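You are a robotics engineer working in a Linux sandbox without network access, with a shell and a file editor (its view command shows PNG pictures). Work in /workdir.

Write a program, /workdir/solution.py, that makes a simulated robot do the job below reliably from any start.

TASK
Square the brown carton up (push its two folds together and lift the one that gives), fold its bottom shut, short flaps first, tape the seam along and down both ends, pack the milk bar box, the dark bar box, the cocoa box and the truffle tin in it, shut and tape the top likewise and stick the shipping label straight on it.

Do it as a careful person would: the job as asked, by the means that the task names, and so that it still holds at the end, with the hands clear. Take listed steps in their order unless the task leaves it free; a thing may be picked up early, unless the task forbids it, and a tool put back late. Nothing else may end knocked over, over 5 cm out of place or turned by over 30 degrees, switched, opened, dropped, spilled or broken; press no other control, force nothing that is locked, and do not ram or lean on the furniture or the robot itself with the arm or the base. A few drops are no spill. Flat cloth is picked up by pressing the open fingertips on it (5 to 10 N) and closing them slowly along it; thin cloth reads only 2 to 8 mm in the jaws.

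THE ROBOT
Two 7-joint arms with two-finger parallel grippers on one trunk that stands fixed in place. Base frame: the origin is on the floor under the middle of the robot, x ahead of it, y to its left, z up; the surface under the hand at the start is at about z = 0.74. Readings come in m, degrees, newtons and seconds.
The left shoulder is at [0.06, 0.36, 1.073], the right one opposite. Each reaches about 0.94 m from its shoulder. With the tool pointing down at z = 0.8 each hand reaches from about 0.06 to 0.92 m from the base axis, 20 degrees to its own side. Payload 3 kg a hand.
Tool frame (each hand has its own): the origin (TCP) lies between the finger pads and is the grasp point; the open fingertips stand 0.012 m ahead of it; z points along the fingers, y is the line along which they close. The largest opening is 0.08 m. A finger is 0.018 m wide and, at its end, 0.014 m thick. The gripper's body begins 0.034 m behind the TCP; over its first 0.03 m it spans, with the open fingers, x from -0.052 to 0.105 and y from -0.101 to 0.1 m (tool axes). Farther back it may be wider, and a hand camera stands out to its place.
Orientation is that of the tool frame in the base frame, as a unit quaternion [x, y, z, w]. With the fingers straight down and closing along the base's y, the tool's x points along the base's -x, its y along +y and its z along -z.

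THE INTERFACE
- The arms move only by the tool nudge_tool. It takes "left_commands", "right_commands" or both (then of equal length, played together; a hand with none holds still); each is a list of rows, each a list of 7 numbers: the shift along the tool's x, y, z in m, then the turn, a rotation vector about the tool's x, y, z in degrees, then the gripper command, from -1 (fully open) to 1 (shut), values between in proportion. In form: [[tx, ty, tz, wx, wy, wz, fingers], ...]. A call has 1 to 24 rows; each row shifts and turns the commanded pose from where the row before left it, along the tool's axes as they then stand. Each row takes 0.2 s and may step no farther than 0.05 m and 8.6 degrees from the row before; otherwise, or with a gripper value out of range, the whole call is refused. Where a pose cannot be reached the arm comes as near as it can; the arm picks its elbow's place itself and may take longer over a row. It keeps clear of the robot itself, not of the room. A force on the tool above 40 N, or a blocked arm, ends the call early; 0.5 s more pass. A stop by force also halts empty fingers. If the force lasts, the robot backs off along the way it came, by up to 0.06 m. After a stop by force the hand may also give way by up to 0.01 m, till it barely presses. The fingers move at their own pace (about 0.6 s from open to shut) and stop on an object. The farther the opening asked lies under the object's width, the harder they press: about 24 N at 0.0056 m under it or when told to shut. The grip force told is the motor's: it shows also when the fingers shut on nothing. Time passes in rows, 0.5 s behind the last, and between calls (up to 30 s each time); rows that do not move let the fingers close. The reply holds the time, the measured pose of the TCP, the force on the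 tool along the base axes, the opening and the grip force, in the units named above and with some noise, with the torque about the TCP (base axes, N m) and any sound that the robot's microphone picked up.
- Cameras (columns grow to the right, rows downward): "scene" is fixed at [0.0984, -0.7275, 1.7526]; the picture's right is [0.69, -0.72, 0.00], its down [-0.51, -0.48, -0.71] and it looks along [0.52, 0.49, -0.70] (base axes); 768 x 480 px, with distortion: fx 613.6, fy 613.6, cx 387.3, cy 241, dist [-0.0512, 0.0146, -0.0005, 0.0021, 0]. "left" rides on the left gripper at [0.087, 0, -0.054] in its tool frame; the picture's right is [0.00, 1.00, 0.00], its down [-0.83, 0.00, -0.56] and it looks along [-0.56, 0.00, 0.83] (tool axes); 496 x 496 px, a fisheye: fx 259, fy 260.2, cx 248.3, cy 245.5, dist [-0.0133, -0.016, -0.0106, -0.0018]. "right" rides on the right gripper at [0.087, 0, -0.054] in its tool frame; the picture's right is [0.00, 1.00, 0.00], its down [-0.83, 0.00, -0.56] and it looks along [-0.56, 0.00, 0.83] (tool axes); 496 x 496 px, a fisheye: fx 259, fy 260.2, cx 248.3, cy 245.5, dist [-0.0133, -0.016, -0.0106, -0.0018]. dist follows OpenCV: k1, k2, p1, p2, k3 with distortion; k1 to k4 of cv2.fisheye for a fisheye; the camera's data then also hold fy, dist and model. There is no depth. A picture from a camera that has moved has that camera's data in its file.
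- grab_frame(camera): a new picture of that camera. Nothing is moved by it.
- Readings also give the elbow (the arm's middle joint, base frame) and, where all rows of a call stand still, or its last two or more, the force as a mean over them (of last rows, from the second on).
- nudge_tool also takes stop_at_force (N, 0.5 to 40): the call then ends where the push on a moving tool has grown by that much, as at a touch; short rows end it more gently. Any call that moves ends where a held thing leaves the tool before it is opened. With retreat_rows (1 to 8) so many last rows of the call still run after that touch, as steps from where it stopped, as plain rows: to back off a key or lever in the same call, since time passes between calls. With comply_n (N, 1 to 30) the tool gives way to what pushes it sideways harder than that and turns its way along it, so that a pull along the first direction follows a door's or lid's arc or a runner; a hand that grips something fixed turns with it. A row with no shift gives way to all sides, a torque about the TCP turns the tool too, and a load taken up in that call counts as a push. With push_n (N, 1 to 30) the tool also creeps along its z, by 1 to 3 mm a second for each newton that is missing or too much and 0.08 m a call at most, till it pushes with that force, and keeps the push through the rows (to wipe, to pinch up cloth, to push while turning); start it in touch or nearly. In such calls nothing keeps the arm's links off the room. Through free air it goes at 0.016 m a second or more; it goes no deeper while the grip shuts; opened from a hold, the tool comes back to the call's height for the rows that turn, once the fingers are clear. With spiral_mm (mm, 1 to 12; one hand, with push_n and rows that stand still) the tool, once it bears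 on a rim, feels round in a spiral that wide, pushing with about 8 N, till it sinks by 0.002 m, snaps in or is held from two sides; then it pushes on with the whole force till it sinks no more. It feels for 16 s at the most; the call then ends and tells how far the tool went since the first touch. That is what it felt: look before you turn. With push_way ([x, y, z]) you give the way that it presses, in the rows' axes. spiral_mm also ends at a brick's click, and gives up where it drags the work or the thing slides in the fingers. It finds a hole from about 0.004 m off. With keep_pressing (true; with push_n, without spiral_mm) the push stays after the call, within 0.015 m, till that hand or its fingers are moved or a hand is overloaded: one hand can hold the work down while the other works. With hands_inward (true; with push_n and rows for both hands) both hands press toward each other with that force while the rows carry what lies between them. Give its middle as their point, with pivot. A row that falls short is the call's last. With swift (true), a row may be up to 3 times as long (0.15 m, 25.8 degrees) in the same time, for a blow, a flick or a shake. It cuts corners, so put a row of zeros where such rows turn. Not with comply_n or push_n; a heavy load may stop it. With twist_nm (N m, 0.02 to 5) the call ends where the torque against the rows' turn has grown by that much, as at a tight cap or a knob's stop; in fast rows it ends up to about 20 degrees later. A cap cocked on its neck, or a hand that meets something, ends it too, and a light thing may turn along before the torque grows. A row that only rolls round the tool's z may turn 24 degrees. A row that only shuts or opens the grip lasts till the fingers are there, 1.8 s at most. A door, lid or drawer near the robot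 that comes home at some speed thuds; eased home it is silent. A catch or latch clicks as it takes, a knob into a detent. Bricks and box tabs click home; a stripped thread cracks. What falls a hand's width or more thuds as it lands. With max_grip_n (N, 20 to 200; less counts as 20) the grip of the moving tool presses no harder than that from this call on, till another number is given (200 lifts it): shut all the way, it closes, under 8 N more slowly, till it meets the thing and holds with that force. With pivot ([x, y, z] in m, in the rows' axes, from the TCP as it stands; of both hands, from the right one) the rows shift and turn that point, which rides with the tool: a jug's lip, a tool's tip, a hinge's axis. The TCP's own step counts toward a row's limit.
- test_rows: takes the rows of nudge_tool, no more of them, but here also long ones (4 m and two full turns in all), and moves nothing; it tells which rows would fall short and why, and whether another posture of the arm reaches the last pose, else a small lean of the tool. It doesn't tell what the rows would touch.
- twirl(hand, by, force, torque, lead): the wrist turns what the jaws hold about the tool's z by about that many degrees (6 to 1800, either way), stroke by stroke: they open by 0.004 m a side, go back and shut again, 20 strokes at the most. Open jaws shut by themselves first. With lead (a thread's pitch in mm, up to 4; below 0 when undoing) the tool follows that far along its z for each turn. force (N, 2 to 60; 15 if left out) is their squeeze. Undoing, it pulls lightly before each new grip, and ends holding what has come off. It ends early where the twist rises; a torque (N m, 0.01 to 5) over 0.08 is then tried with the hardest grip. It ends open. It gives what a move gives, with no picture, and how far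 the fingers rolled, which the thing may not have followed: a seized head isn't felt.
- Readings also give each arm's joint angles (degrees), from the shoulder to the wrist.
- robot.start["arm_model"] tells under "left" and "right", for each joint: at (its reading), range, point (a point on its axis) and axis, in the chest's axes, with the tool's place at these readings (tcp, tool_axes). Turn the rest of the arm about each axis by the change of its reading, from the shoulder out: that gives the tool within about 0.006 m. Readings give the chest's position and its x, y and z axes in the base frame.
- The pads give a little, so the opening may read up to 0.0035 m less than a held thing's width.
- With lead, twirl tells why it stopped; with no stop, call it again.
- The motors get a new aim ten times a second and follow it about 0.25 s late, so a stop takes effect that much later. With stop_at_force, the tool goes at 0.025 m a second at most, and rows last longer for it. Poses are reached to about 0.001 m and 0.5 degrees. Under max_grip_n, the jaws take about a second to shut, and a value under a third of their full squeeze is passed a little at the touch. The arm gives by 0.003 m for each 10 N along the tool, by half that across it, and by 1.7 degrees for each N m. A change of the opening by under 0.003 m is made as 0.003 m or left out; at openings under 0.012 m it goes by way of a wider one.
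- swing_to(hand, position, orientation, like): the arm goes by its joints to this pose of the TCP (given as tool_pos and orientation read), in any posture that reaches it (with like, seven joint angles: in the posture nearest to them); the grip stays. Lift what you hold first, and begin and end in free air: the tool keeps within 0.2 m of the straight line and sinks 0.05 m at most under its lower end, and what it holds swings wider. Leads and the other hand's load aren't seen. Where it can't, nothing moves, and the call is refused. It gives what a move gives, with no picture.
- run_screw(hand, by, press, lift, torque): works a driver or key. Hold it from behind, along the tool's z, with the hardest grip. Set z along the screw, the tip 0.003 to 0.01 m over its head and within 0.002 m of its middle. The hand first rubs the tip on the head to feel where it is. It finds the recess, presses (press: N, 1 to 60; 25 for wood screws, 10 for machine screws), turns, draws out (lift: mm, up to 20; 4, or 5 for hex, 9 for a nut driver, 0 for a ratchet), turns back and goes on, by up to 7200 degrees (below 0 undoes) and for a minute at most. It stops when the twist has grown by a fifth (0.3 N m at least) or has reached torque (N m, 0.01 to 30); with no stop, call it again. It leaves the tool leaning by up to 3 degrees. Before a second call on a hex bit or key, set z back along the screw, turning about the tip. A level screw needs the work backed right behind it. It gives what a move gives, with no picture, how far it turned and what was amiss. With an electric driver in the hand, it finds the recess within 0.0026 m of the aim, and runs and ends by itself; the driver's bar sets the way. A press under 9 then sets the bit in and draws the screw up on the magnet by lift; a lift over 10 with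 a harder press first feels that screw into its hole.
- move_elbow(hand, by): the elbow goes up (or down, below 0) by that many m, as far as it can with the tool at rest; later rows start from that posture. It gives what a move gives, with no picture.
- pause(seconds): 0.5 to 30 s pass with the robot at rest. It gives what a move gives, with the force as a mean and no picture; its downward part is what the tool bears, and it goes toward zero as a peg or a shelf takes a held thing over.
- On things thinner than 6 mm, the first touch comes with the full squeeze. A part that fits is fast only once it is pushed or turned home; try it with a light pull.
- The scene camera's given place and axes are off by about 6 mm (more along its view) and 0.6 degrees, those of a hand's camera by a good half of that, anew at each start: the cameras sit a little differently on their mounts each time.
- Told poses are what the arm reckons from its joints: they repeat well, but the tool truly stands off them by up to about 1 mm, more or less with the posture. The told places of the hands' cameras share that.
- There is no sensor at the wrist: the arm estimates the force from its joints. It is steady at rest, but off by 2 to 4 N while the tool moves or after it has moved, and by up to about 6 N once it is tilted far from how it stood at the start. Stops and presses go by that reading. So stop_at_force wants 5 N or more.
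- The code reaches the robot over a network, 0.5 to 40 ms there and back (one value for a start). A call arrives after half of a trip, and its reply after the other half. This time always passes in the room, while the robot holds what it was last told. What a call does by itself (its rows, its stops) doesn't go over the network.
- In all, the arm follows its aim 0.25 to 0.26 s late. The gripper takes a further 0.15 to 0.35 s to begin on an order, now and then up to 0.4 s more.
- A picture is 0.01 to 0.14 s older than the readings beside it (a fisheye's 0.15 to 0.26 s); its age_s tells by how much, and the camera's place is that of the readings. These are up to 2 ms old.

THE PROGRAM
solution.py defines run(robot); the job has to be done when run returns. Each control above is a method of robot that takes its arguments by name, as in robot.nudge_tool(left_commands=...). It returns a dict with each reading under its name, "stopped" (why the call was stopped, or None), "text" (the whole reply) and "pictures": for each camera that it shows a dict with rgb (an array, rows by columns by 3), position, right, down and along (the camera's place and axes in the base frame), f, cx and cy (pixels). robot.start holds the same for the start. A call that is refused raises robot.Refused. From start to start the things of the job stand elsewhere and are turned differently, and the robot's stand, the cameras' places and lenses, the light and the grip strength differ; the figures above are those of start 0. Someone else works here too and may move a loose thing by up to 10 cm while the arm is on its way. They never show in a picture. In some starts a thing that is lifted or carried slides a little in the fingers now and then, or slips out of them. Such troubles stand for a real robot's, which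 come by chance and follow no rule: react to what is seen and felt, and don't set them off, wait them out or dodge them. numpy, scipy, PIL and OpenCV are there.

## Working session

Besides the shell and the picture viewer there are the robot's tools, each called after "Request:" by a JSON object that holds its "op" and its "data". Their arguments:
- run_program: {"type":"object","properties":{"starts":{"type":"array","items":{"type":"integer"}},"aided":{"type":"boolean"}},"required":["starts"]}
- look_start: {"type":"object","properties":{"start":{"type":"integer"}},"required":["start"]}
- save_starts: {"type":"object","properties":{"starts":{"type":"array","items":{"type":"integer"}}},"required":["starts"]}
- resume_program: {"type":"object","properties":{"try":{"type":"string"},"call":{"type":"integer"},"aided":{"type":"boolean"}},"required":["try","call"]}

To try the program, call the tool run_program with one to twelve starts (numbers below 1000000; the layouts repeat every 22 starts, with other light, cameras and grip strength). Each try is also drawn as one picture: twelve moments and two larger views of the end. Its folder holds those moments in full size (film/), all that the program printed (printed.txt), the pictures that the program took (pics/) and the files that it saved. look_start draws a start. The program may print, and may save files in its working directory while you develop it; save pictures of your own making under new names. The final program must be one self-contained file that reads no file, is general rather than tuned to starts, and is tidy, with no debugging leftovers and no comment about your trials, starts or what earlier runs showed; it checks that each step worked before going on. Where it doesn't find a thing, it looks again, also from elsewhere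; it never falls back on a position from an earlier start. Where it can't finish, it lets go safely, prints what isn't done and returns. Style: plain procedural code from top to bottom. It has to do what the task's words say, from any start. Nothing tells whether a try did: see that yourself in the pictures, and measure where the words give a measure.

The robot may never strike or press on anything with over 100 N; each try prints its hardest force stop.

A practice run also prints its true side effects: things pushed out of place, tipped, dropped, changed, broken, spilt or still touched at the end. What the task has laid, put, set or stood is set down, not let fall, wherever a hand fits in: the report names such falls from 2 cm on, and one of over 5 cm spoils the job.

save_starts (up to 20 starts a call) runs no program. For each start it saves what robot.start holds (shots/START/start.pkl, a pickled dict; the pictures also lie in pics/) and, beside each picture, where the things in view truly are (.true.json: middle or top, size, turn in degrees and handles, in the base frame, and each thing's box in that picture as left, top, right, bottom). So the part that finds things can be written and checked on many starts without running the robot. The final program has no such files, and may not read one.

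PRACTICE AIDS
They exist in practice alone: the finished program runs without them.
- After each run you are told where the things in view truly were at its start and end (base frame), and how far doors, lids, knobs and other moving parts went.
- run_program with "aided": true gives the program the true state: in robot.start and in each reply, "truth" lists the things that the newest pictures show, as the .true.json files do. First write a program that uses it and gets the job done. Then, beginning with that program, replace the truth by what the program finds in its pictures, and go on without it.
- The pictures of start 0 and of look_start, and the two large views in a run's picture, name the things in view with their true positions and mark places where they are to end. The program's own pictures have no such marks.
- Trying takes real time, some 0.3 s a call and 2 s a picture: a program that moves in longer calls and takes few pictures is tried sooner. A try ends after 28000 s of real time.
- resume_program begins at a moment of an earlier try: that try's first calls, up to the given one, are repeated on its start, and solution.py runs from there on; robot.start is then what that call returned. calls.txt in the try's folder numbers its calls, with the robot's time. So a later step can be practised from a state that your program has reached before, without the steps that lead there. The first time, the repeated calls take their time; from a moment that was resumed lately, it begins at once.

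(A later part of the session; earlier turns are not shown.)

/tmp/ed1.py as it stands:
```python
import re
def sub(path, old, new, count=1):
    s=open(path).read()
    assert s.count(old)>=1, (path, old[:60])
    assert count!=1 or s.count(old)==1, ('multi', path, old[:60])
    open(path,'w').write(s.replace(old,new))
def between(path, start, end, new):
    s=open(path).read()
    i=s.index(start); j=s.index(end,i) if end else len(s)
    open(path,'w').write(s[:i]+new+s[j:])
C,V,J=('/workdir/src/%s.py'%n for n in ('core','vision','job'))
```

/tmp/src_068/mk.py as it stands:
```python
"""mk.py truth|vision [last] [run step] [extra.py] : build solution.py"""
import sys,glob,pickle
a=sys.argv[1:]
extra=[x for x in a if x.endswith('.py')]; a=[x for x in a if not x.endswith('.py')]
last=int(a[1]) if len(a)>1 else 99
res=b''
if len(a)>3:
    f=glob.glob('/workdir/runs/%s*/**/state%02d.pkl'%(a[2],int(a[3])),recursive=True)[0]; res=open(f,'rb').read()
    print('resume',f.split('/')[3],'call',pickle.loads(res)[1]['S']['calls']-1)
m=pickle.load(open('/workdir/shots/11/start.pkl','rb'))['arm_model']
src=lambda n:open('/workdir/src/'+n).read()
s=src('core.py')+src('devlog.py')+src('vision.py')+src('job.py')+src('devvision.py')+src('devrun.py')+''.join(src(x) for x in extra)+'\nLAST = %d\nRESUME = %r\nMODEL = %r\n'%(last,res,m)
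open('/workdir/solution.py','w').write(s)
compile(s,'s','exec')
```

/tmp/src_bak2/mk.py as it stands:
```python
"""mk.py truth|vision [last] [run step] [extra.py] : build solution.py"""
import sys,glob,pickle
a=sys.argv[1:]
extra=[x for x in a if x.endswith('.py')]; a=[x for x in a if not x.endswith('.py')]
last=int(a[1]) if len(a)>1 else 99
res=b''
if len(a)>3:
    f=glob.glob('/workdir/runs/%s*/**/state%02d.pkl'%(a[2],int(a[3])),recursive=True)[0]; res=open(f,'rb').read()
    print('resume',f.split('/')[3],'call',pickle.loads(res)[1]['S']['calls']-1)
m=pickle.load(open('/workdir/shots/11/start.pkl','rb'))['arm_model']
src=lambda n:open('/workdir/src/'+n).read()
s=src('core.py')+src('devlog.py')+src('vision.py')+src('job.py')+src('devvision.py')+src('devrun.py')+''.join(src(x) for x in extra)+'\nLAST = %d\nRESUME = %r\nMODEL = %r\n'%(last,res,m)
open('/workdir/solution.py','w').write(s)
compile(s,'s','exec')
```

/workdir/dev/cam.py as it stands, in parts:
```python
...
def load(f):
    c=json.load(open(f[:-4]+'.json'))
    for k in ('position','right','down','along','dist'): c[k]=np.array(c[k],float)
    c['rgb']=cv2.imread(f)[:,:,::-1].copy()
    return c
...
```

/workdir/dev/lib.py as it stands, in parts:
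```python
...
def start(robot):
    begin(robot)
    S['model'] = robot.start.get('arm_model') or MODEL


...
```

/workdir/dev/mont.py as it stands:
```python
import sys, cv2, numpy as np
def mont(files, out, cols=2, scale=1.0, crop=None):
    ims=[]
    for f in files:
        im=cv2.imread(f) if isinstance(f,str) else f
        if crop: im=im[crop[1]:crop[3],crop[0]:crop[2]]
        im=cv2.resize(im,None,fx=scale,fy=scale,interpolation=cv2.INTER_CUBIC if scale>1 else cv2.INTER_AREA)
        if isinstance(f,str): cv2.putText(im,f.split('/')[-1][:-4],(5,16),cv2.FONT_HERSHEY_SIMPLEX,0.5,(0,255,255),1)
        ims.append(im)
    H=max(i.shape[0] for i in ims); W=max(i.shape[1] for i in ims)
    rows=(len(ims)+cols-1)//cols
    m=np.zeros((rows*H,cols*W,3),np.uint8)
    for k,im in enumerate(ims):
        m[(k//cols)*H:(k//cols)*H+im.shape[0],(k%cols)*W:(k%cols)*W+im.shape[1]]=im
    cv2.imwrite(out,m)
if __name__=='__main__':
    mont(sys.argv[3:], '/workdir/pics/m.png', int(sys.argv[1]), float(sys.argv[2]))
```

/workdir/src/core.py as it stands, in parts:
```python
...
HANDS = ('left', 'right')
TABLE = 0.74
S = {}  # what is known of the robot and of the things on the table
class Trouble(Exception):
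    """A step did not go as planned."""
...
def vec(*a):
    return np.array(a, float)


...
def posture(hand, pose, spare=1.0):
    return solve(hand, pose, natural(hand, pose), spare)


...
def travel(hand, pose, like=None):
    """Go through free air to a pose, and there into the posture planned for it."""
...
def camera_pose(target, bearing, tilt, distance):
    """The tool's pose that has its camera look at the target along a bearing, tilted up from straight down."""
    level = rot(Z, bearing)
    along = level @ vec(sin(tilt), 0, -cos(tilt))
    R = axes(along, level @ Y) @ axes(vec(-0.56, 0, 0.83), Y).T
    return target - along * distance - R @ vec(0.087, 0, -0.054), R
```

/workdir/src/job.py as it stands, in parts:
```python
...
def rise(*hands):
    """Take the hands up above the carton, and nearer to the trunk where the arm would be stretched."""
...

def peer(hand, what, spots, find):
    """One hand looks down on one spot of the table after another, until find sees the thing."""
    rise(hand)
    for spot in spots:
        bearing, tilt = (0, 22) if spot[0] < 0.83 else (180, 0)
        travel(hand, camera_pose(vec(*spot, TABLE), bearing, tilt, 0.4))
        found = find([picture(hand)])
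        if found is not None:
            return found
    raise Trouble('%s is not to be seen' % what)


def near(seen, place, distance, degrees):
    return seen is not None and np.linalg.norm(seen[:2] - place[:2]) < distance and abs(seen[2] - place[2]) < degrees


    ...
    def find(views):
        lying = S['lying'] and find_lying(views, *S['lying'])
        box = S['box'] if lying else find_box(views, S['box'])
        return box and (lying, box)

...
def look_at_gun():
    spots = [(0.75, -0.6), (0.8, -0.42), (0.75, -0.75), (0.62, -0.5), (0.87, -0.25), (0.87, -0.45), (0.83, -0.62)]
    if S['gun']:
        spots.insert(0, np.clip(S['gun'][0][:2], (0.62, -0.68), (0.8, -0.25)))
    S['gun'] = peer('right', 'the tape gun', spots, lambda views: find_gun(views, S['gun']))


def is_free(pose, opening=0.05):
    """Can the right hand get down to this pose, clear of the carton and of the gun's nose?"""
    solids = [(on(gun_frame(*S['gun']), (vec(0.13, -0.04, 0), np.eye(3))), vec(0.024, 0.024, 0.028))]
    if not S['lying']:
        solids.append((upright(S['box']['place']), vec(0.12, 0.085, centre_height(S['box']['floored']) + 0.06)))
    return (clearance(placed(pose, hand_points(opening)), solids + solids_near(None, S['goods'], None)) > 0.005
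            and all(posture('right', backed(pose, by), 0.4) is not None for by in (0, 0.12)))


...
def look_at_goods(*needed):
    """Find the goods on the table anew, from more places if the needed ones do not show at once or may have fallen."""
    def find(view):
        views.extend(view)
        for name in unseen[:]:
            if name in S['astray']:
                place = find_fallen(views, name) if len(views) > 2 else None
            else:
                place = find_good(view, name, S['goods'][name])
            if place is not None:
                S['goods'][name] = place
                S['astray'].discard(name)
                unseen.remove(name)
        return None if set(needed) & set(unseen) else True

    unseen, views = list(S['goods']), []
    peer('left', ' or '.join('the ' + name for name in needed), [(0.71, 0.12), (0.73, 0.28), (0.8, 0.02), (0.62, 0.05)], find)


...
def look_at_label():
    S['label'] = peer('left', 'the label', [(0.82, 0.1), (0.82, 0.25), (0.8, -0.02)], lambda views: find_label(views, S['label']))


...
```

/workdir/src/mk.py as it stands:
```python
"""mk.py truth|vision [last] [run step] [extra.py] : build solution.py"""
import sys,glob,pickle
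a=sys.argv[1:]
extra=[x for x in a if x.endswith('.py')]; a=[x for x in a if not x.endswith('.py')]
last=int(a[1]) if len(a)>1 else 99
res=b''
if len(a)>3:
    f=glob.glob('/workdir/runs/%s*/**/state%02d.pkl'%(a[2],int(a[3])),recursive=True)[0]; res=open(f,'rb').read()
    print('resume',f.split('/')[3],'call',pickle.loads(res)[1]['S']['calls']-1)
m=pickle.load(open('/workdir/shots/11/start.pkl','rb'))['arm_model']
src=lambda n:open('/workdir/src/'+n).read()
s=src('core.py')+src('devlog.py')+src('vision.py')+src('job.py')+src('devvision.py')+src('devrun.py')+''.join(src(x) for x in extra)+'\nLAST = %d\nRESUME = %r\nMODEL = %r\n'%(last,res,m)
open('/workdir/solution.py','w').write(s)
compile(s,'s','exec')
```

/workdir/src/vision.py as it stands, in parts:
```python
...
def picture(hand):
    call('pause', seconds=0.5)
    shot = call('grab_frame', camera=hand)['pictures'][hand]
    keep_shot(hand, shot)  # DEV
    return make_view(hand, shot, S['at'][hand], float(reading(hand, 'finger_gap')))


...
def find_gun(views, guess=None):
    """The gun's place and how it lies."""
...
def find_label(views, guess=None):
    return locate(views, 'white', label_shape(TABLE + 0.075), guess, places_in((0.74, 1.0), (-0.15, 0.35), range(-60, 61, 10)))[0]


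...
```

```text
Not done: making room, opening the carton, squaring it up, folding the short bottom flaps, folding the long bottom flaps, taping the bottom, turning the carton over, opening its top, packing the milk bar box, packing the dark bar box, packing the cocoa box, packing the truffle tin, folding the short top flaps, sliding the carton back, folding the long top flaps, taping the top, sticking the label on.

start 31: the program ran to its end; ended at 160 s after 163 calls; force stops 0; side effects: pk dark was dropped, not set down; dark bar box was let fall 8 cm into its place; picture: runs/082_start31/film.png
truly, at the start (base frame, m): brown carton middle [0.709, -0.14, 0.742], turned -67.0 degrees; milk bar box middle [0.669, 0.102, 0.758], turned -146.0 degrees; brown carton inside top [0.668, -0.158, 0.818], turned -67.0 degrees; dark bar box middle [0.808, 0.071, 0.758], turned 86.0 degrees; cocoa box middle [0.743, 0.303, 0.758], turned 69.0 degrees; truffle tin middle [0.748, 0.207, 0.758], turned 90.0 degrees; shipping label middle [0.925, 0.176, 0.815], turned -101.0 degrees; brown carton front bottom flap middle [0.628, -0.175, 0.742], turned to 0.0 degrees (shut 90.0, open 0.0); brown carton left bottom flap middle [0.618, -0.141, 0.748], turned to 0.0 degrees (shut 90.0, open 0.0); brown carton back bottom flap middle [0.685, -0.313, 0.751], turned to 0.0 degrees (shut 90.0, open 0.0); brown carton left wall middle [0.696, -0.108, 0.748], turned to 2.0 degrees (shut 90.0, open 0.0); brown carton back wall middle [0.767, -0.279, 0.751], turned to 178.0 degrees (shut 90.0, open 0.0); chocolate fence middle [0.67, 0.92, 0.762], turned -90.0 degrees; chocolate fence middle [0.72, 0.83, 0.762], turned -90.0 degrees; upper tree half middle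 [0.77, 0.83, 0.794], turned -90.0 degrees; small slotted board middle [0.72, 0.88, 0.746], turned -90.0 degrees
truly, at the end (base frame, m): brown carton middle [0.709, -0.14, 0.742], turned -67.0 degrees; milk bar box middle [0.669, 0.102, 0.758], turned -146.0 degrees; brown carton inside top [0.668, -0.158, 0.818], turned -67.0 degrees; dark bar box middle [0.809, 0.071, 0.758], turned 85.0 degrees; cocoa box middle [0.743, 0.303, 0.758], turned 69.0 degrees; truffle tin middle [0.748, 0.207, 0.758], turned 90.0 degrees; shipping label middle [0.925, 0.176, 0.815], turned -101.0 degrees; brown carton back bottom flap middle [0.685, -0.313, 0.751], turned to 0.0 degrees (shut 90.0, open 0.0); brown carton front bottom flap middle [0.628, -0.175, 0.742], turned to 0.0 degrees (shut 90.0, open 0.0); brown carton back wall middle [0.767, -0.279, 0.751], turned to 178.0 degrees (shut 90.0, open 0.0); label feeder middle [0.95, 0.171, 0.777], turned -101.0 degrees; brown carton left bottom flap middle [0.618, -0.141, 0.748], turned to 0.0 degrees (shut 90.0, open 0.0)
truly, parts that move: brown carton front bottom flap turns from 90 (shut) to 0 (open) degrees: 0 at the start, 0 to 0 on the way, 0 at the end; brown carton left bottom flap turns from 90 (shut) to 0 (open) degrees: 0 at the start, 0 to 0 on the way, 0 at the end; brown carton back bottom flap turns from 90 (shut) to 0 (open) degrees: 0 at the start, 0 to 0 on the way, 0 at the end; brown carton left wall turns from 90 (shut) to 0 (open) degrees: 2 at the start, 2 to 2 on the way, 2 at the end; brown carton back wall turns from 90 (shut) to 0 (open) degrees: 178 at the start, 178 to 178 on the way, 178 at the end; brown carton left top flap turns from 90 (shut) to 0 (open) degrees: 0 at the start, 0 to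 0 on the way, 0 at the end; brown carton front top flap turns from 90 (shut) to 0 (open) degrees: 0 at the start, 0 to 0 on the way, 0 at the end; brown carton back top flap turns from 90 (shut) to 0 (open) degrees: 0 at the start, 0 to 0 on the way, 0 at the end
make_room: dropped on purpose
make_room: the left arm cannot reach a pose
make_room: the left arm cannot reach a pose
make_room: the left arm cannot reach a pose
make_room: the left arm cannot reach a pose
make_room: the left arm cannot reach a pose
make_room: the left arm cannot reach a pose
make_room: the left arm cannot reach a pose
Not done: making room, opening the carton, squaring it up, folding the short bottom flaps, folding the long bottom flaps, taping the bottom, turning the carton over, opening its top, packing the milk bar box, packing the dark bar box, packing the cocoa box, packing the truffle tin, folding the short top flaps, sliding the carton back, folding the long top flaps, taping the top, sticking the label on.

start 34: the program ran to its end; ended at 160 s after 163 calls; force stops 0; side effects: pk milk was dropped, not set down; milk bar box was let fall 8 cm into its place; picture: runs/082_start34/film.png
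truly, at the start (base frame, m): brown carton middle [0.732, -0.157, 0.742], turned -94.0 degrees; milk bar box middle [0.641, 0.049, 0.758], turned 100.0 degrees; brown carton inside top [0.687, -0.154, 0.818], turned -94.0 degrees; dark bar box middle [0.76, 0.071, 0.758], turned 165.0 degrees; cocoa box middle [0.837, 0.226, 0.758], turned -38.0 degrees; truffle tin middle [0.71, 0.228, 0.758], turned -72.0 degrees; shipping label middle [0.88, 0.1, 0.815], turned -90.0 degrees; brown carton front bottom flap middle [0.643, -0.15, 0.742], turned to 0.0 degrees (shut 90.0, open 0.0); brown carton back bottom flap middle [0.632, -0.3, 0.751], turned to 0.0 degrees (shut 90.0, open 0.0); brown carton left bottom flap middle [0.65, -0.116, 0.748], turned to 0.0 degrees (shut 90.0, open 0.0); brown carton back wall middle [0.721, -0.306, 0.751], turned to 178.0 degrees (shut 90.0, open 0.0); brown carton left wall middle [0.734, -0.122, 0.748], turned to 2.0 degrees (shut 90.0, open 0.0); brown carton right bottom flap middle [0.634, -0.335, 0.744], turned to -0.0 degrees (shut 90.0, open 0.0); brown carton right wall middle [0.718, -0.342, 0.744], turned to 2.0 degrees (shut 90.0, open 0.0); brown carton front top flap middle [0.82, -0.164, 0.742], turned to 0.0 degrees (shut 90.0, open 0.0); brown carton back top flap middle [0.809, -0.313, 0.751], turned to 0.0 degrees (shut 90.0, open 0.0)
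truly, at the end (base frame, m): brown carton middle [0.732, -0.157, 0.742], turned -94.0 degrees; milk bar box middle [0.64, 0.05, 0.758], turned 100.0 degrees; brown carton inside top [0.687, -0.154, 0.818], turned -94.0 degrees; dark bar box middle [0.76, 0.071, 0.758], turned 165.0 degrees; cocoa box middle [0.837, 0.226, 0.758], turned -38.0 degrees; truffle tin middle [0.71, 0.228, 0.758], turned -72.0 degrees; shipping label middle [0.88, 0.1, 0.815], turned -90.0 degrees; brown carton right bottom flap middle [0.634, -0.335, 0.744], turned to -0.0 degrees (shut 90.0, open 0.0); brown carton back bottom flap middle [0.632, -0.3, 0.751], turned to 0.0 degrees (shut 90.0, open 0.0); brown carton right wall middle [0.718, -0.342, 0.744], turned to 2.0 degrees (shut 90.0, open 0.0); brown carton back wall middle [0.721, -0.306, 0.751], turned to 178.0 degrees (shut 90.0, open 0.0); red tape gun middle [0.764, -0.516, 0.769], turned 10.0 degrees; label feeder middle [0.906, 0.1, 0.777], turned -90.0 degrees; brown carton right top flap middle [0.803, -0.348, 0.744], turned to -0.0 degrees (shut 90.0, open 0.0); brown carton front bottom flap middle [0.643, -0.15, 0.742], turned to 0.0 degrees (shut 90.0, open 0.0); brown carton back top flap middle [0.809, -0.313, 0.751], turned to 0.0 degrees (shut 90.0, open 0.0)
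truly, parts that move: brown carton front bottom flap turns from 90 (shut) to 0 (open) degrees: 0 at the start, 0 to 0 on the way, 0 at the end; brown carton back bottom flap turns from 90 (shut) to 0 (open) degrees: 0 at the start, 0 to 0 on the way, 0 at the end; brown carton left bottom flap turns from 90 (shut) to 0 (open) degrees: 0 at the start, 0 to 0 on the way, 0 at the end; brown carton back wall turns from 90 (shut) to 0 (open) degrees: 178 at the start, 178 to 178 on the way, 178 at the end; brown carton left wall turns from 90 (shut) to 0 (open) degrees: 2 at the start, 2 to 2 on the way, 2 at the end; brown carton right bottom flap turns from 90 (shut) to 0 (open) degrees: -0 at the start, -0 to -0 on the way, -0 at the end; brown carton right wall turns from 90 (shut) to 0 (open) degrees: 2 at the start, 2 to 2 on the way, 2 at the end; brown carton front top flap turns from 90 (shut) to 0 (open) degrees: 0 at the start, 0 to 0 on the way, 0 at the end
make_room: dropped on purpose
make_room: the left arm cannot reach a pose
make_room: the left arm cannot reach a pose
make_room: the left arm cannot reach a pose
make_room: the left arm cannot reach a pose
make_room: the left arm cannot reach a pose
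make_room: the left arm cannot reach a pose
make_room: the left arm cannot reach a pose
Not done: making room, opening the carton, squaring it up, folding the short bottom flaps, folding the long bottom flaps, taping the bottom, turning the carton over, opening its top, packing the milk bar box, packing the dark bar box, packing the cocoa box, packing the truffle tin, folding the short top flaps, sliding the carton back, folding the long top flaps, taping the top, sticking the label on.

start 36: the program ran to its end; ended at 152 s after 163 calls; force stops 0; side effects: milk bar box was let fall 5 cm into its place; picture: runs/082_start36/film.png
truly, at the start (base frame, m): brown carton middle [0.672, -0.282, 0.742], turned -57.0 degrees; milk bar box middle [0.676, -0.032, 0.758], turned -86.0 degrees; brown carton inside top [0.634, -0.307, 0.818], turned -57.0 degrees; dark bar box middle [0.762, 0.002, 0.758], turned 98.0 degrees; cocoa box middle [0.817, 0.198, 0.758], turned 51.0 degrees; truffle tin middle [0.679, 0.141, 0.758], turned -85.0 degrees; shipping label middle [0.863, 0.006, 0.815], turned -106.0 degrees; brown carton left bottom flap middle [0.581, -0.3, 0.748], turned to 0.0 degrees (shut 90.0, open 0.0); brown carton left wall middle [0.652, -0.253, 0.748], turned to 2.0 degrees (shut 90.0, open 0.0); brown carton front bottom flap middle [0.597, -0.331, 0.742], turned to 0.0 degrees (shut 90.0, open 0.0); brown carton left top flap middle [0.723, -0.206, 0.748], turned to 0.0 degrees (shut 90.0, open 0.0); brown carton front top flap middle [0.746, -0.233, 0.742], turned to 0.0 degrees (shut 90.0, open 0.0); brown carton back bottom flap middle [0.68, -0.456, 0.751], turned to 0.0 degrees (shut 90.0, open 0.0); brown carton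 back wall middle [0.754, -0.407, 0.751], turned to 178.0 degrees (shut 90.0, open 0.0); brown carton back top flap middle [0.828, -0.358, 0.751], turned to 0.0 degrees (shut 90.0, open 0.0)
truly, at the end (base frame, m): brown carton middle [0.672, -0.282, 0.742], turned -57.0 degrees; milk bar box middle [0.674, -0.032, 0.758], turned -86.0 degrees; brown carton inside top [0.634, -0.307, 0.818], turned -57.0 degrees; dark bar box middle [0.762, 0.002, 0.758], turned 98.0 degrees; cocoa box middle [0.817, 0.198, 0.758], turned 51.0 degrees; truffle tin middle [0.679, 0.141, 0.758], turned -85.0 degrees; shipping label middle [0.863, 0.006, 0.815], turned -106.0 degrees; brown carton left bottom flap middle [0.581, -0.3, 0.748], turned to 0.0 degrees (shut 90.0, open 0.0); brown carton front bottom flap middle [0.597, -0.331, 0.742], turned to 0.0 degrees (shut 90.0, open 0.0); brown carton back bottom flap middle [0.68, -0.456, 0.751], turned to 0.0 degrees (shut 90.0, open 0.0); brown carton left wall middle [0.652, -0.253, 0.748], turned to 2.0 degrees (shut 90.0, open 0.0); brown carton back wall middle [0.754, -0.407, 0.751], turned to 178.0 degrees (shut 90.0, open 0.0); brown carton left top flap middle [0.723, -0.206, 0.748], turned to 0.0 degrees (shut 90.0, open 0.0); brown carton front top flap middle [0.746, -0.233, 0.742], turned to 0.0 degrees (shut 90.0, open 0.0); brown carton back top flap middle [0.828, -0.358, 0.751], turned to 0.0 degrees (shut 90.0, open 0.0); red tape gun middle [0.743, -0.636, 0.769], turned -1.0 degrees
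truly, parts that move: brown carton left bottom flap turns from 90 (shut) to 0 (open) degrees: 0 at the start, 0 to 0 on the way, 0 at the end; brown carton left wall turns from 90 (shut) to 0 (open) degrees: 2 at the start, 2 to 2 on the way, 2 at the end; brown carton front bottom flap turns from 90 (shut) to 0 (open) degrees: 0 at the start, 0 to 0 on the way, 0 at the end; brown carton left top flap turns from 90 (shut) to 0 (open) degrees: 0 at the start, 0 to 0 on the way, 0 at the end; brown carton front top flap turns from 90 (shut) to 0 (open) degrees: 0 at the start, 0 to 0 on the way, 0 at the end; brown carton back bottom flap turns from 90 (shut) to 0 (open) degrees: 0 at the start, 0 to 0 on the way, 0 at the end; brown carton back wall turns from 90 (shut) to 0 (open) degrees: 178 at the start, 178 to 178 on the way, 178 at the end; brown carton back top flap turns from 90 (shut) to 0 (open) degrees: 0 at the start, 0 to 0 on the way, 0 at the end
make_room: dropped on purpose
make_room: the left arm cannot reach a pose
make_room: the left arm cannot reach a pose
make_room: the left arm cannot reach a pose
make_room: the left arm cannot reach a pose
make_room: the left arm cannot reach a pose
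make_room: the left arm cannot reach a pose
make_room: the left arm cannot reach a pose
Not done: making room, opening the carton, squaring it up, folding the short bottom flaps, folding the long bottom flaps, taping the bottom, turning the carton over, opening its top, packing the milk bar box, packing the dark bar box, packing the cocoa box, packing the truffle tin, folding the short top flaps, sliding the carton back, folding the long top flaps, taping the top, sticking the label on.

start 39: the program ran to its end; ended at 161 s after 163 calls; force stops 0; side effects: pk dark was dropped, not set down; dark bar box was let fall 6 cm into its place; picture: runs/082_start39/film.png
truly, at the start (base frame, m): brown carton middle [0.746, -0.183, 0.742], turned -103.0 degrees; milk bar box middle [0.626, 0.053, 0.758], turned 130.0 degrees; brown carton inside top [0.702, -0.173, 0.818], turned -103.0 degrees; dark bar box middle [0.763, 0.004, 0.758], turned 101.0 degrees; cocoa box middle [0.764, 0.173, 0.758], turned -64.0 degrees; truffle tin middle [0.644, 0.233, 0.758], turned 41.0 degrees; shipping label middle [0.876, 0.06, 0.815], turned -92.0 degrees; brown carton front bottom flap middle [0.659, -0.163, 0.742], turned to 0.0 degrees (shut 90.0, open 0.0); brown carton back bottom flap middle [0.626, -0.309, 0.751], turned to 0.0 degrees (shut 90.0, open 0.0); brown carton left bottom flap middle [0.671, -0.13, 0.748], turned to 0.0 degrees (shut 90.0, open 0.0); brown carton right bottom flap middle [0.622, -0.344, 0.744], turned to -0.0 degrees (shut 90.0, open 0.0); brown carton back wall middle [0.712, -0.329, 0.751], turned to 178.0 degrees (shut 90.0, open 0.0); brown carton left wall middle [0.754, -0.149, 0.748], turned to 2.0 degrees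 (shut 90.0, open 0.0)
truly, at the end (base frame, m): brown carton middle [0.746, -0.183, 0.742], turned -103.0 degrees; milk bar box middle [0.626, 0.053, 0.758], turned 130.0 degrees; brown carton inside top [0.702, -0.173, 0.818], turned -103.0 degrees; dark bar box middle [0.765, 0.003, 0.758], turned 101.0 degrees; cocoa box middle [0.764, 0.173, 0.758], turned -64.0 degrees; truffle tin middle [0.644, 0.233, 0.758], turned 41.0 degrees; shipping label middle [0.876, 0.06, 0.815], turned -92.0 degrees; brown carton back bottom flap middle [0.626, -0.309, 0.751], turned to 0.0 degrees (shut 90.0, open 0.0); brown carton back wall middle [0.712, -0.329, 0.751], turned to 178.0 degrees (shut 90.0, open 0.0); brown carton back top flap middle [0.799, -0.349, 0.751], turned to 0.0 degrees (shut 90.0, open 0.0); brown carton front bottom flap middle [0.659, -0.163, 0.742], turned to 0.0 degrees (shut 90.0, open 0.0); label feeder middle [0.902, 0.059, 0.777], turned -92.0 degrees; red tape gun middle [0.754, -0.604, 0.769], turned 21.0 degrees; brown carton left bottom flap middle [0.671, -0.13, 0.748], turned to 0.0 degrees (shut 90.0, open 0.0)
truly, parts that move: brown carton front bottom flap turns from 90 (shut) to 0 (open) degrees: 0 at the start, 0 to 0 on the way, 0 at the end; brown carton back bottom flap turns from 90 (shut) to 0 (open) degrees: 0 at the start, 0 to 0 on the way, 0 at the end; brown carton left bottom flap turns from 90 (shut) to 0 (open) degrees: 0 at the start, 0 to 0 on the way, 0 at the end; brown carton right bottom flap turns from 90 (shut) to 0 (open) degrees: -0 at the start, -0 to -0 on the way, -0 at the end; brown carton back wall turns from 90 (shut) to 0 (open) degrees: 178 at the start, 178 to 178 on the way, 178 at the end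; brown carton left wall turns from 90 (shut) to 0 (open) degrees: 2 at the start, 2 to 2 on the way, 2 at the end; brown carton back top flap turns from 90 (shut) to 0 (open) degrees: 0 at the start, 0 to 0 on the way, 0 at the end; brown carton front top flap turns from 90 (shut) to 0 (open) degrees: 0 at the start, 0 to 0 on the way, 0 at the end
make_room: dropped on purpose
make_room: the left arm cannot reach a pose
make_room: the left arm cannot reach a pose
make_room: the left arm cannot reach a pose
make_room: the left arm cannot reach a pose
make_room: the left arm cannot reach a pose
make_room: the left arm cannot reach a pose
make_room: the left arm cannot reach a pose
Not done: making room, opening the carton, squaring it up, folding the short bottom flaps, folding the long bottom flaps, taping the bottom, turning the carton over, opening its top, packing the milk bar box, packing the dark bar box, packing the cocoa box, packing the truffle tin, folding the short top flaps, sliding the carton back, folding the long top flaps, taping the top, sticking the label on.

start 40: the program ran to its end; ended at 179 s after 172 calls; force stops 0; side effects: pk dark was dropped, not set down; dark bar box was let fall 5 cm into its place; picture: runs/082_start40/film.png
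truly, at the start (base frame, m): brown carton middle [0.758, -0.193, 0.742], turned -103.0 degrees; milk bar box middle [0.753, 0.143, 0.758], turned 15.0 degrees; brown carton inside top [0.715, -0.182, 0.818], turned -103.0 degrees; dark bar box middle [0.681, 0.031, 0.758], turned 62.0 degrees; cocoa box middle [0.762, 0.265, 0.758], turned 162.0 degrees; truffle tin middle [0.602, 0.138, 0.758], turned -7.0 degrees; shipping label middle [0.9, 0.054, 0.815], turned -100.0 degrees; brown carton back bottom flap middle [0.638, -0.318, 0.751], turned to 0.0 degrees (shut 90.0, open 0.0); brown carton front bottom flap middle [0.672, -0.172, 0.742], turned to 0.0 degrees (shut 90.0, open 0.0); brown carton left bottom flap middle [0.684, -0.139, 0.748], turned to 0.0 degrees (shut 90.0, open 0.0); brown carton right bottom flap middle [0.633, -0.353, 0.744], turned to -0.0 degrees (shut 90.0, open 0.0); brown carton back wall middle [0.724, -0.338, 0.751], turned to 178.0 degrees (shut 90.0, open 0.0); brown carton left wall middle [0.767, -0.158, 0.748], turned to 2.0 degrees (shut 90.0, open 0.0); brown carton right wall middle [0.716, -0.373, 0.744], turned to 2.0 degrees (shut 90.0, open 0.0); brown carton back top flap middle [0.81, -0.359, 0.751], turned to 0.0 degrees (shut 90.0, open 0.0); brown carton front top flap middle [0.845, -0.213, 0.742], turned to 0.0 degrees (shut 90.0, open 0.0)
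truly, at the end (base frame, m): brown carton middle [0.758, -0.193, 0.742], turned -103.0 degrees; milk bar box middle [0.753, 0.143, 0.758], turned 15.0 degrees; brown carton inside top [0.715, -0.182, 0.818], turned -103.0 degrees; dark bar box middle [0.613, 0.155, 0.795], turned 58.0 degrees; cocoa box middle [0.762, 0.265, 0.758], turned 162.0 degrees; truffle tin middle [0.602, 0.138, 0.758], turned -7.0 degrees; shipping label middle [0.9, 0.054, 0.815], turned -100.0 degrees; brown carton right bottom flap middle [0.633, -0.353, 0.744], turned to -0.0 degrees (shut 90.0, open 0.0); brown carton back bottom flap middle [0.638, -0.318, 0.751], turned to 0.0 degrees (shut 90.0, open 0.0); brown carton right wall middle [0.716, -0.373, 0.744], turned to 2.0 degrees (shut 90.0, open 0.0); brown carton back wall middle [0.724, -0.338, 0.751], turned to 178.0 degrees (shut 90.0, open 0.0); brown carton right top flap middle [0.799, -0.392, 0.744], turned to -0.0 degrees (shut 90.0, open 0.0); brown carton back top flap middle [0.81, -0.359, 0.751], turned to 0.0 degrees (shut 90.0, open 0.0); brown carton front bottom flap middle [0.672, -0.172, 0.742], turned to 0.0 degrees (shut 90.0, open 0.0); brown carton left bottom flap middle [0.684, -0.139, 0.748], turned to 0.0 degrees (shut 90.0, open 0.0); label feeder middle [0.926, 0.05, 0.777], turned -100.0 degrees
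truly, parts that move: brown carton back bottom flap turns from 90 (shut) to 0 (open) degrees: 0 at the start, 0 to 0 on the way, 0 at the end; brown carton front bottom flap turns from 90 (shut) to 0 (open) degrees: 0 at the start, 0 to 0 on the way, 0 at the end; brown carton left bottom flap turns from 90 (shut) to 0 (open) degrees: 0 at the start, 0 to 0 on the way, 0 at the end; brown carton right bottom flap turns from 90 (shut) to 0 (open) degrees: -0 at the start, -0 to -0 on the way, -0 at the end; brown carton back wall turns from 90 (shut) to 0 (open) degrees: 178 at the start, 178 to 178 on the way, 178 at the end; brown carton left wall turns from 90 (shut) to 0 (open) degrees: 2 at the start, 2 to 2 on the way, 2 at the end; brown carton right wall turns from 90 (shut) to 0 (open) degrees: 2 at the start, 2 to 2 on the way, 2 at the end; brown carton back top flap turns from 90 (shut) to 0 (open) degrees: 0 at the start, 0 to 0 on the way, 0 at the end
make_room: dropped on purpose
make_room: the left arm cannot reach a pose
make_room: the left arm cannot reach a pose
make_room: the left arm cannot reach a pose
make_room: the left arm cannot reach a pose
make_room: the left arm cannot reach a pose
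make_room: the left arm cannot reach a pose
make_room: the left arm cannot reach a pose
Not done: making room, opening the carton, squaring it up, folding the short bottom flaps, folding the long bottom flaps, taping the bottom, turning the carton over, opening its top, packing the milk bar box, packing the dark bar box, packing the cocoa box, packing the truffle tin, folding the short top flaps, sliding the carton back, folding the long top flaps, taping the top, sticking the label on.
```

```bash
cd /workdir; cat > /tmp/t44.py <<'EOF'
exec(open('/workdir/dev/vt.py').read())
st=pickle.load(open('/workdir/shots/11/start.pkl','rb'))
S['model']={h:{k:np.array(v) for k,v in st['arm_model'][h].items()} for h in HANDS}; S['chest']=vec(*st['chest position'])
def ok(h,p): q=posture(h,p,.4); return 'no' if q is None else str(q.round().astype(int)[[3,5,6]])
for h,spots in (('left',[(0.71, 0.12), (0.73, 0.28), (0.8, 0.02), (0.62, 0.05),(0.82, 0.1), (0.82, 0.25), (0.8, -0.02)]),('right',[(0.75, -0.6), (0.8, -0.42), (0.75, -0.75), (0.62, -0.5), (0.87, -0.25), (0.87, -0.45), (0.83, -0.62),(0.62,-0.68),(0.8,-0.68),(0.8,-0.25),(.62,-.25)])):
    for s in spots:
        print(h,s,[ok(h,camera_pose(vec(*s,TABLE),b,t,0.4)) for b,t in ((0,22),(180,0),(-30 if h=='left' else 30,30),(0,35))])
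for tgt in ((0.69,-0.25,0.78),(0.69,-0.25,0.81),(0.67,-0.215,0.866),(0.685,-0.2,0.866),(0.65,-0.19,0.806),(0.64,-0.163,0.806),(0.685,-0.2,0.806),(0.696,-0.166,0.845),(0.74,-0.26,0.866)):
    print(tgt,[[ok(h,camera_pose(vec(*tgt),-side*b,t,0.45)) for h,side in zip(HANDS,(1,-1))] for b,t in ((45, 42), (70, 40), (40, 52))])
EOF
python3 /tmp/t44.py
```

```text
left (0.71, 0.12) ['[92 78 20]', '[ 122   20 -132]', '[112  62 -11]', '[121  53  26]']
left (0.73, 0.28) ['[98 77  7]', '[ 128   13 -160]', '[114  61 -26]', '[126  52   9]']
left (0.8, 0.02) ['no', '[  92   30 -137]', '[79 73 -6]', '[90 63 30]']
left (0.62, 0.05) ['[106  73  29]', '[ 129   25 -114]', '[124  60  -1]', '[129  51  37]']
left (0.82, 0.1) ['[44 96 20]', '[  97   26 -145]', '[ 82  72 -13]', '[95 61 23]']
left (0.82, 0.25) ['[67 88  9]', '[ 108   19 -162]', '[ 92  68 -25]', '[106  57  10]']
left (0.8, -0.02) ['no', '[  85   34 -134]', '[73 76 -3]', '[83 65 33]']
right (0.75, -0.6) ['[ 81  82 -19]', '[ 115   19 -197]', '[ 93  66 -55]', '[113  55 -24]']
right (0.8, -0.42) ['[77 84 -5]', '[ 114   16 -191]', '[ 95  66 -39]', '[112  55  -6]']
right (0.75, -0.75) ['[ 52  92 -31]', '[  95   33 -198]', '[ 66  75 -66]', '[ 94  61 -36]']
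right (0.62, -0.5) ['[120  71 -14]', '[ 147   10 -198]', '[130  57 -50]', '[144  50 -19]']
right (0.87, -0.25) ['no', '[  95   23 -165]', '[ 75  74 -25]', '[93 61  9]']
right (0.87, -0.45) ['no', '[  96   23 -192]', '[ 71  75 -41]', '[94 61 -8]']
right (0.83, -0.62) ['[ 27 104 -20]', '[  94   26 -197]', '[ 65  77 -54]', '[ 92  62 -23]']
right (0.62, -0.68) ['[105  73 -29]', '[ 129   22 -198]', '[111  60 -67]', '[128  52 -38]']
right (0.8, -0.68) ['[ 41  98 -25]', '[  94   29 -198]', '[ 64  77 -59]', '[ 92  62 -28]']
right (0.8, -0.25) ['[75 84  9]', '[ 113   17 -161]', '[ 97  66 -24]', '[111  56  11]']
right (0.62, -0.25) ['[122  70  11]', '[ 147   11 -144]', '[136  58 -22]', '[145  50  15]']
(0.69, -0.25, 0.78) [['[98 57 -1]', '[134  54 -56]'], ['[ 84  66 -35]', '[115  62 -82]'], ['[121  34   8]', '[150  41 -66]']]
(0.69, -0.25, 0.81) [['[95 61 -1]', '[132  58 -55]'], ['[ 80  70 -35]', '[112  66 -82]'], ['[119  38   8]', '[148  46 -64]']]
(0.67, -0.215, 0.866) [['[98 66 -2]', '[129  66 -50]'], ['[ 84  75 -36]', '[110  73 -78]'], ['[122  44   6]', '[147  54 -55]']]
(0.685, -0.2, 0.866) [['[98 66 -5]', '[127  66 -48]'], ['[ 82  75 -38]', '[107  73 -76]'], ['[122  44   4]', '[145  53 -53]']]
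(0.65, -0.19, 0.806) [['[112  56  -3]', '[139  57 -47]'], ['[100  64 -37]', '[122  63 -76]'], ['[133  35   6]', '[157  44 -54]']]
(0.64, -0.163, 0.806) [['[117  55  -5]', '[141  57 -43]'], ['[105  63 -39]', '[124  63 -73]'], ['[138  34   5]', '[159  44 -49]']]
(0.685, -0.2, 0.806) [['[105  58  -5]', '[134  57 -49]'], ['[ 90  67 -38]', '[114  65 -77]'], ['[127  36   4]', '[151  43 -56]']]
(0.696, -0.166, 0.845) [['[103  63  -8]', '[127  62 -44]'], ['[ 88  72 -41]', '[108  70 -73]'], ['[127  41  -1]', '[146  48 -49]']]
(0.74, -0.26, 0.866) [['[74 73 -4]', '[116  67 -55]'], ['[ 47  88 -35]', '[ 93  77 -81]'], ['[105  48   4]', '[134  54 -61]']]
```

```bash
cd /workdir; cat > /tmp/e5.py <<'EOF'
exec(open('/tmp/ed1.py').read())
between(J,"def peer(","def near(",'''def peer(hand, what, looks, find):
    """One hand takes one look (x, y, bearing, tilt) at the table after another, until find sees the thing."""
    rise(hand)
    for x, y, bearing, tilt in looks:
        travel(hand, camera_pose(vec(x, y, TABLE), bearing, tilt, 0.4))
        found = find([picture(hand)])
        if found is not None:
            return found
    raise Trouble('%s is not to be seen' % what)


''')
between(J,"    spots = [(0.75, -0.6)","def is_free",'''    looks = [(0.75, -0.6, 0, 22), (0.8, -0.42, 0, 22), (0.87, -0.3, 180, 0), (0.83, -0.62, 180, 0), (0.62, -0.5, 0, 10),
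             (0.72, -0.8, 0, 35), (0.87, -0.45, 180, 0)]
    if S['gun']:
        looks.insert(0, (*np.clip(S['gun'][0][:2], (0.62, -0.68), (0.8, -0.25)), 0, 22))
    S['gun'] = peer('right', 'the tape gun', looks, lambda views: find_gun(views, S['gun']))


''')
sub(J,"""    peer('left', ' or '.join('the ' + name for name in needed), [(0.71, 0.12), (0.73, 0.28), (0.8, 0.02), (0.62, 0.05)], find)""",
"""    looks = [(0.71, 0.12, 0, 22), (0.73, 0.28, 0, 22), (0.75, 0.08, -50, 30), (0.83, 0.1, 180, 0), (0.62, 0.05, 0, 22)]
    peer('left', ' or '.join('the ' + name for name in needed), looks, find)""")
sub(J,"""    S['label'] = peer('left', 'the label', [(0.82, 0.1), (0.82, 0.25), (0.8, -0.02)], lambda views: find_label(views, S['label']))""",
"""    looks = [(0.81, 0.1, 0, 24), (0.82, 0.25, 0, 24), (0.85, 0.0, -30, 35), (0.85, 0.1, 180, 0)]
    S['label'] = peer('left', 'the label', looks, lambda views: find_label(views, S['label']))""")
EOF
python3 /tmp/e5.py; cat > /tmp/t44.py <<'EOF'
exec(open('/workdir/dev/vt.py').read())
st=pickle.load(open('/workdir/shots/11/start.pkl','rb'))
S['model']={h:{k:np.array(v) for k,v in st['arm_model'][h].items()} for h in HANDS}; S['chest']=vec(*st['chest position'])
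def ok(h,p): q=posture(h,p,.4); return 'no' if q is None else str(q.round().astype(int)[[3,5,6]])
for h,l in (('left',[(0.71, 0.12, 0, 22), (0.73, 0.28, 0, 22), (0.75, 0.08, -50, 30), (0.83, 0.1, 180, 0), (0.62, 0.05, 0, 22),(0.81, 0.1, 0, 24), (0.82, 0.25, 0, 24), (0.85, 0.0, -30, 35), (0.85, 0.1, 180, 0)]),('right',[(0.75, -0.6, 0, 22), (0.8, -0.42, 0, 22), (0.87, -0.3, 180, 0), (0.83, -0.62, 180, 0), (0.62, -0.5, 0, 10),(0.72, -0.8, 0, 35), (0.87, -0.45, 180, 0)])):
    print([ok(h,camera_pose(vec(x,y,TABLE),b,t,0.4)) for x,y,b,t in l])
EOF
python3 /tmp/t44.py; python3 src/mk.py vision x7.py
```

```text
['[92 78 20]', '[98 77  7]', '[ 97  66 -31]', '[  94   27 -146]', '[106  73  29]', '[63 86 20]', '[75 82  9]', '[77 67 -7]', '[  89   29 -148]']
['[ 81  82 -19]', '[77 84 -5]', '[  97   22 -172]', '[  94   26 -197]', '[ 94  91 -12]', '[ 92  62 -41]', '[  96   23 -192]']
```

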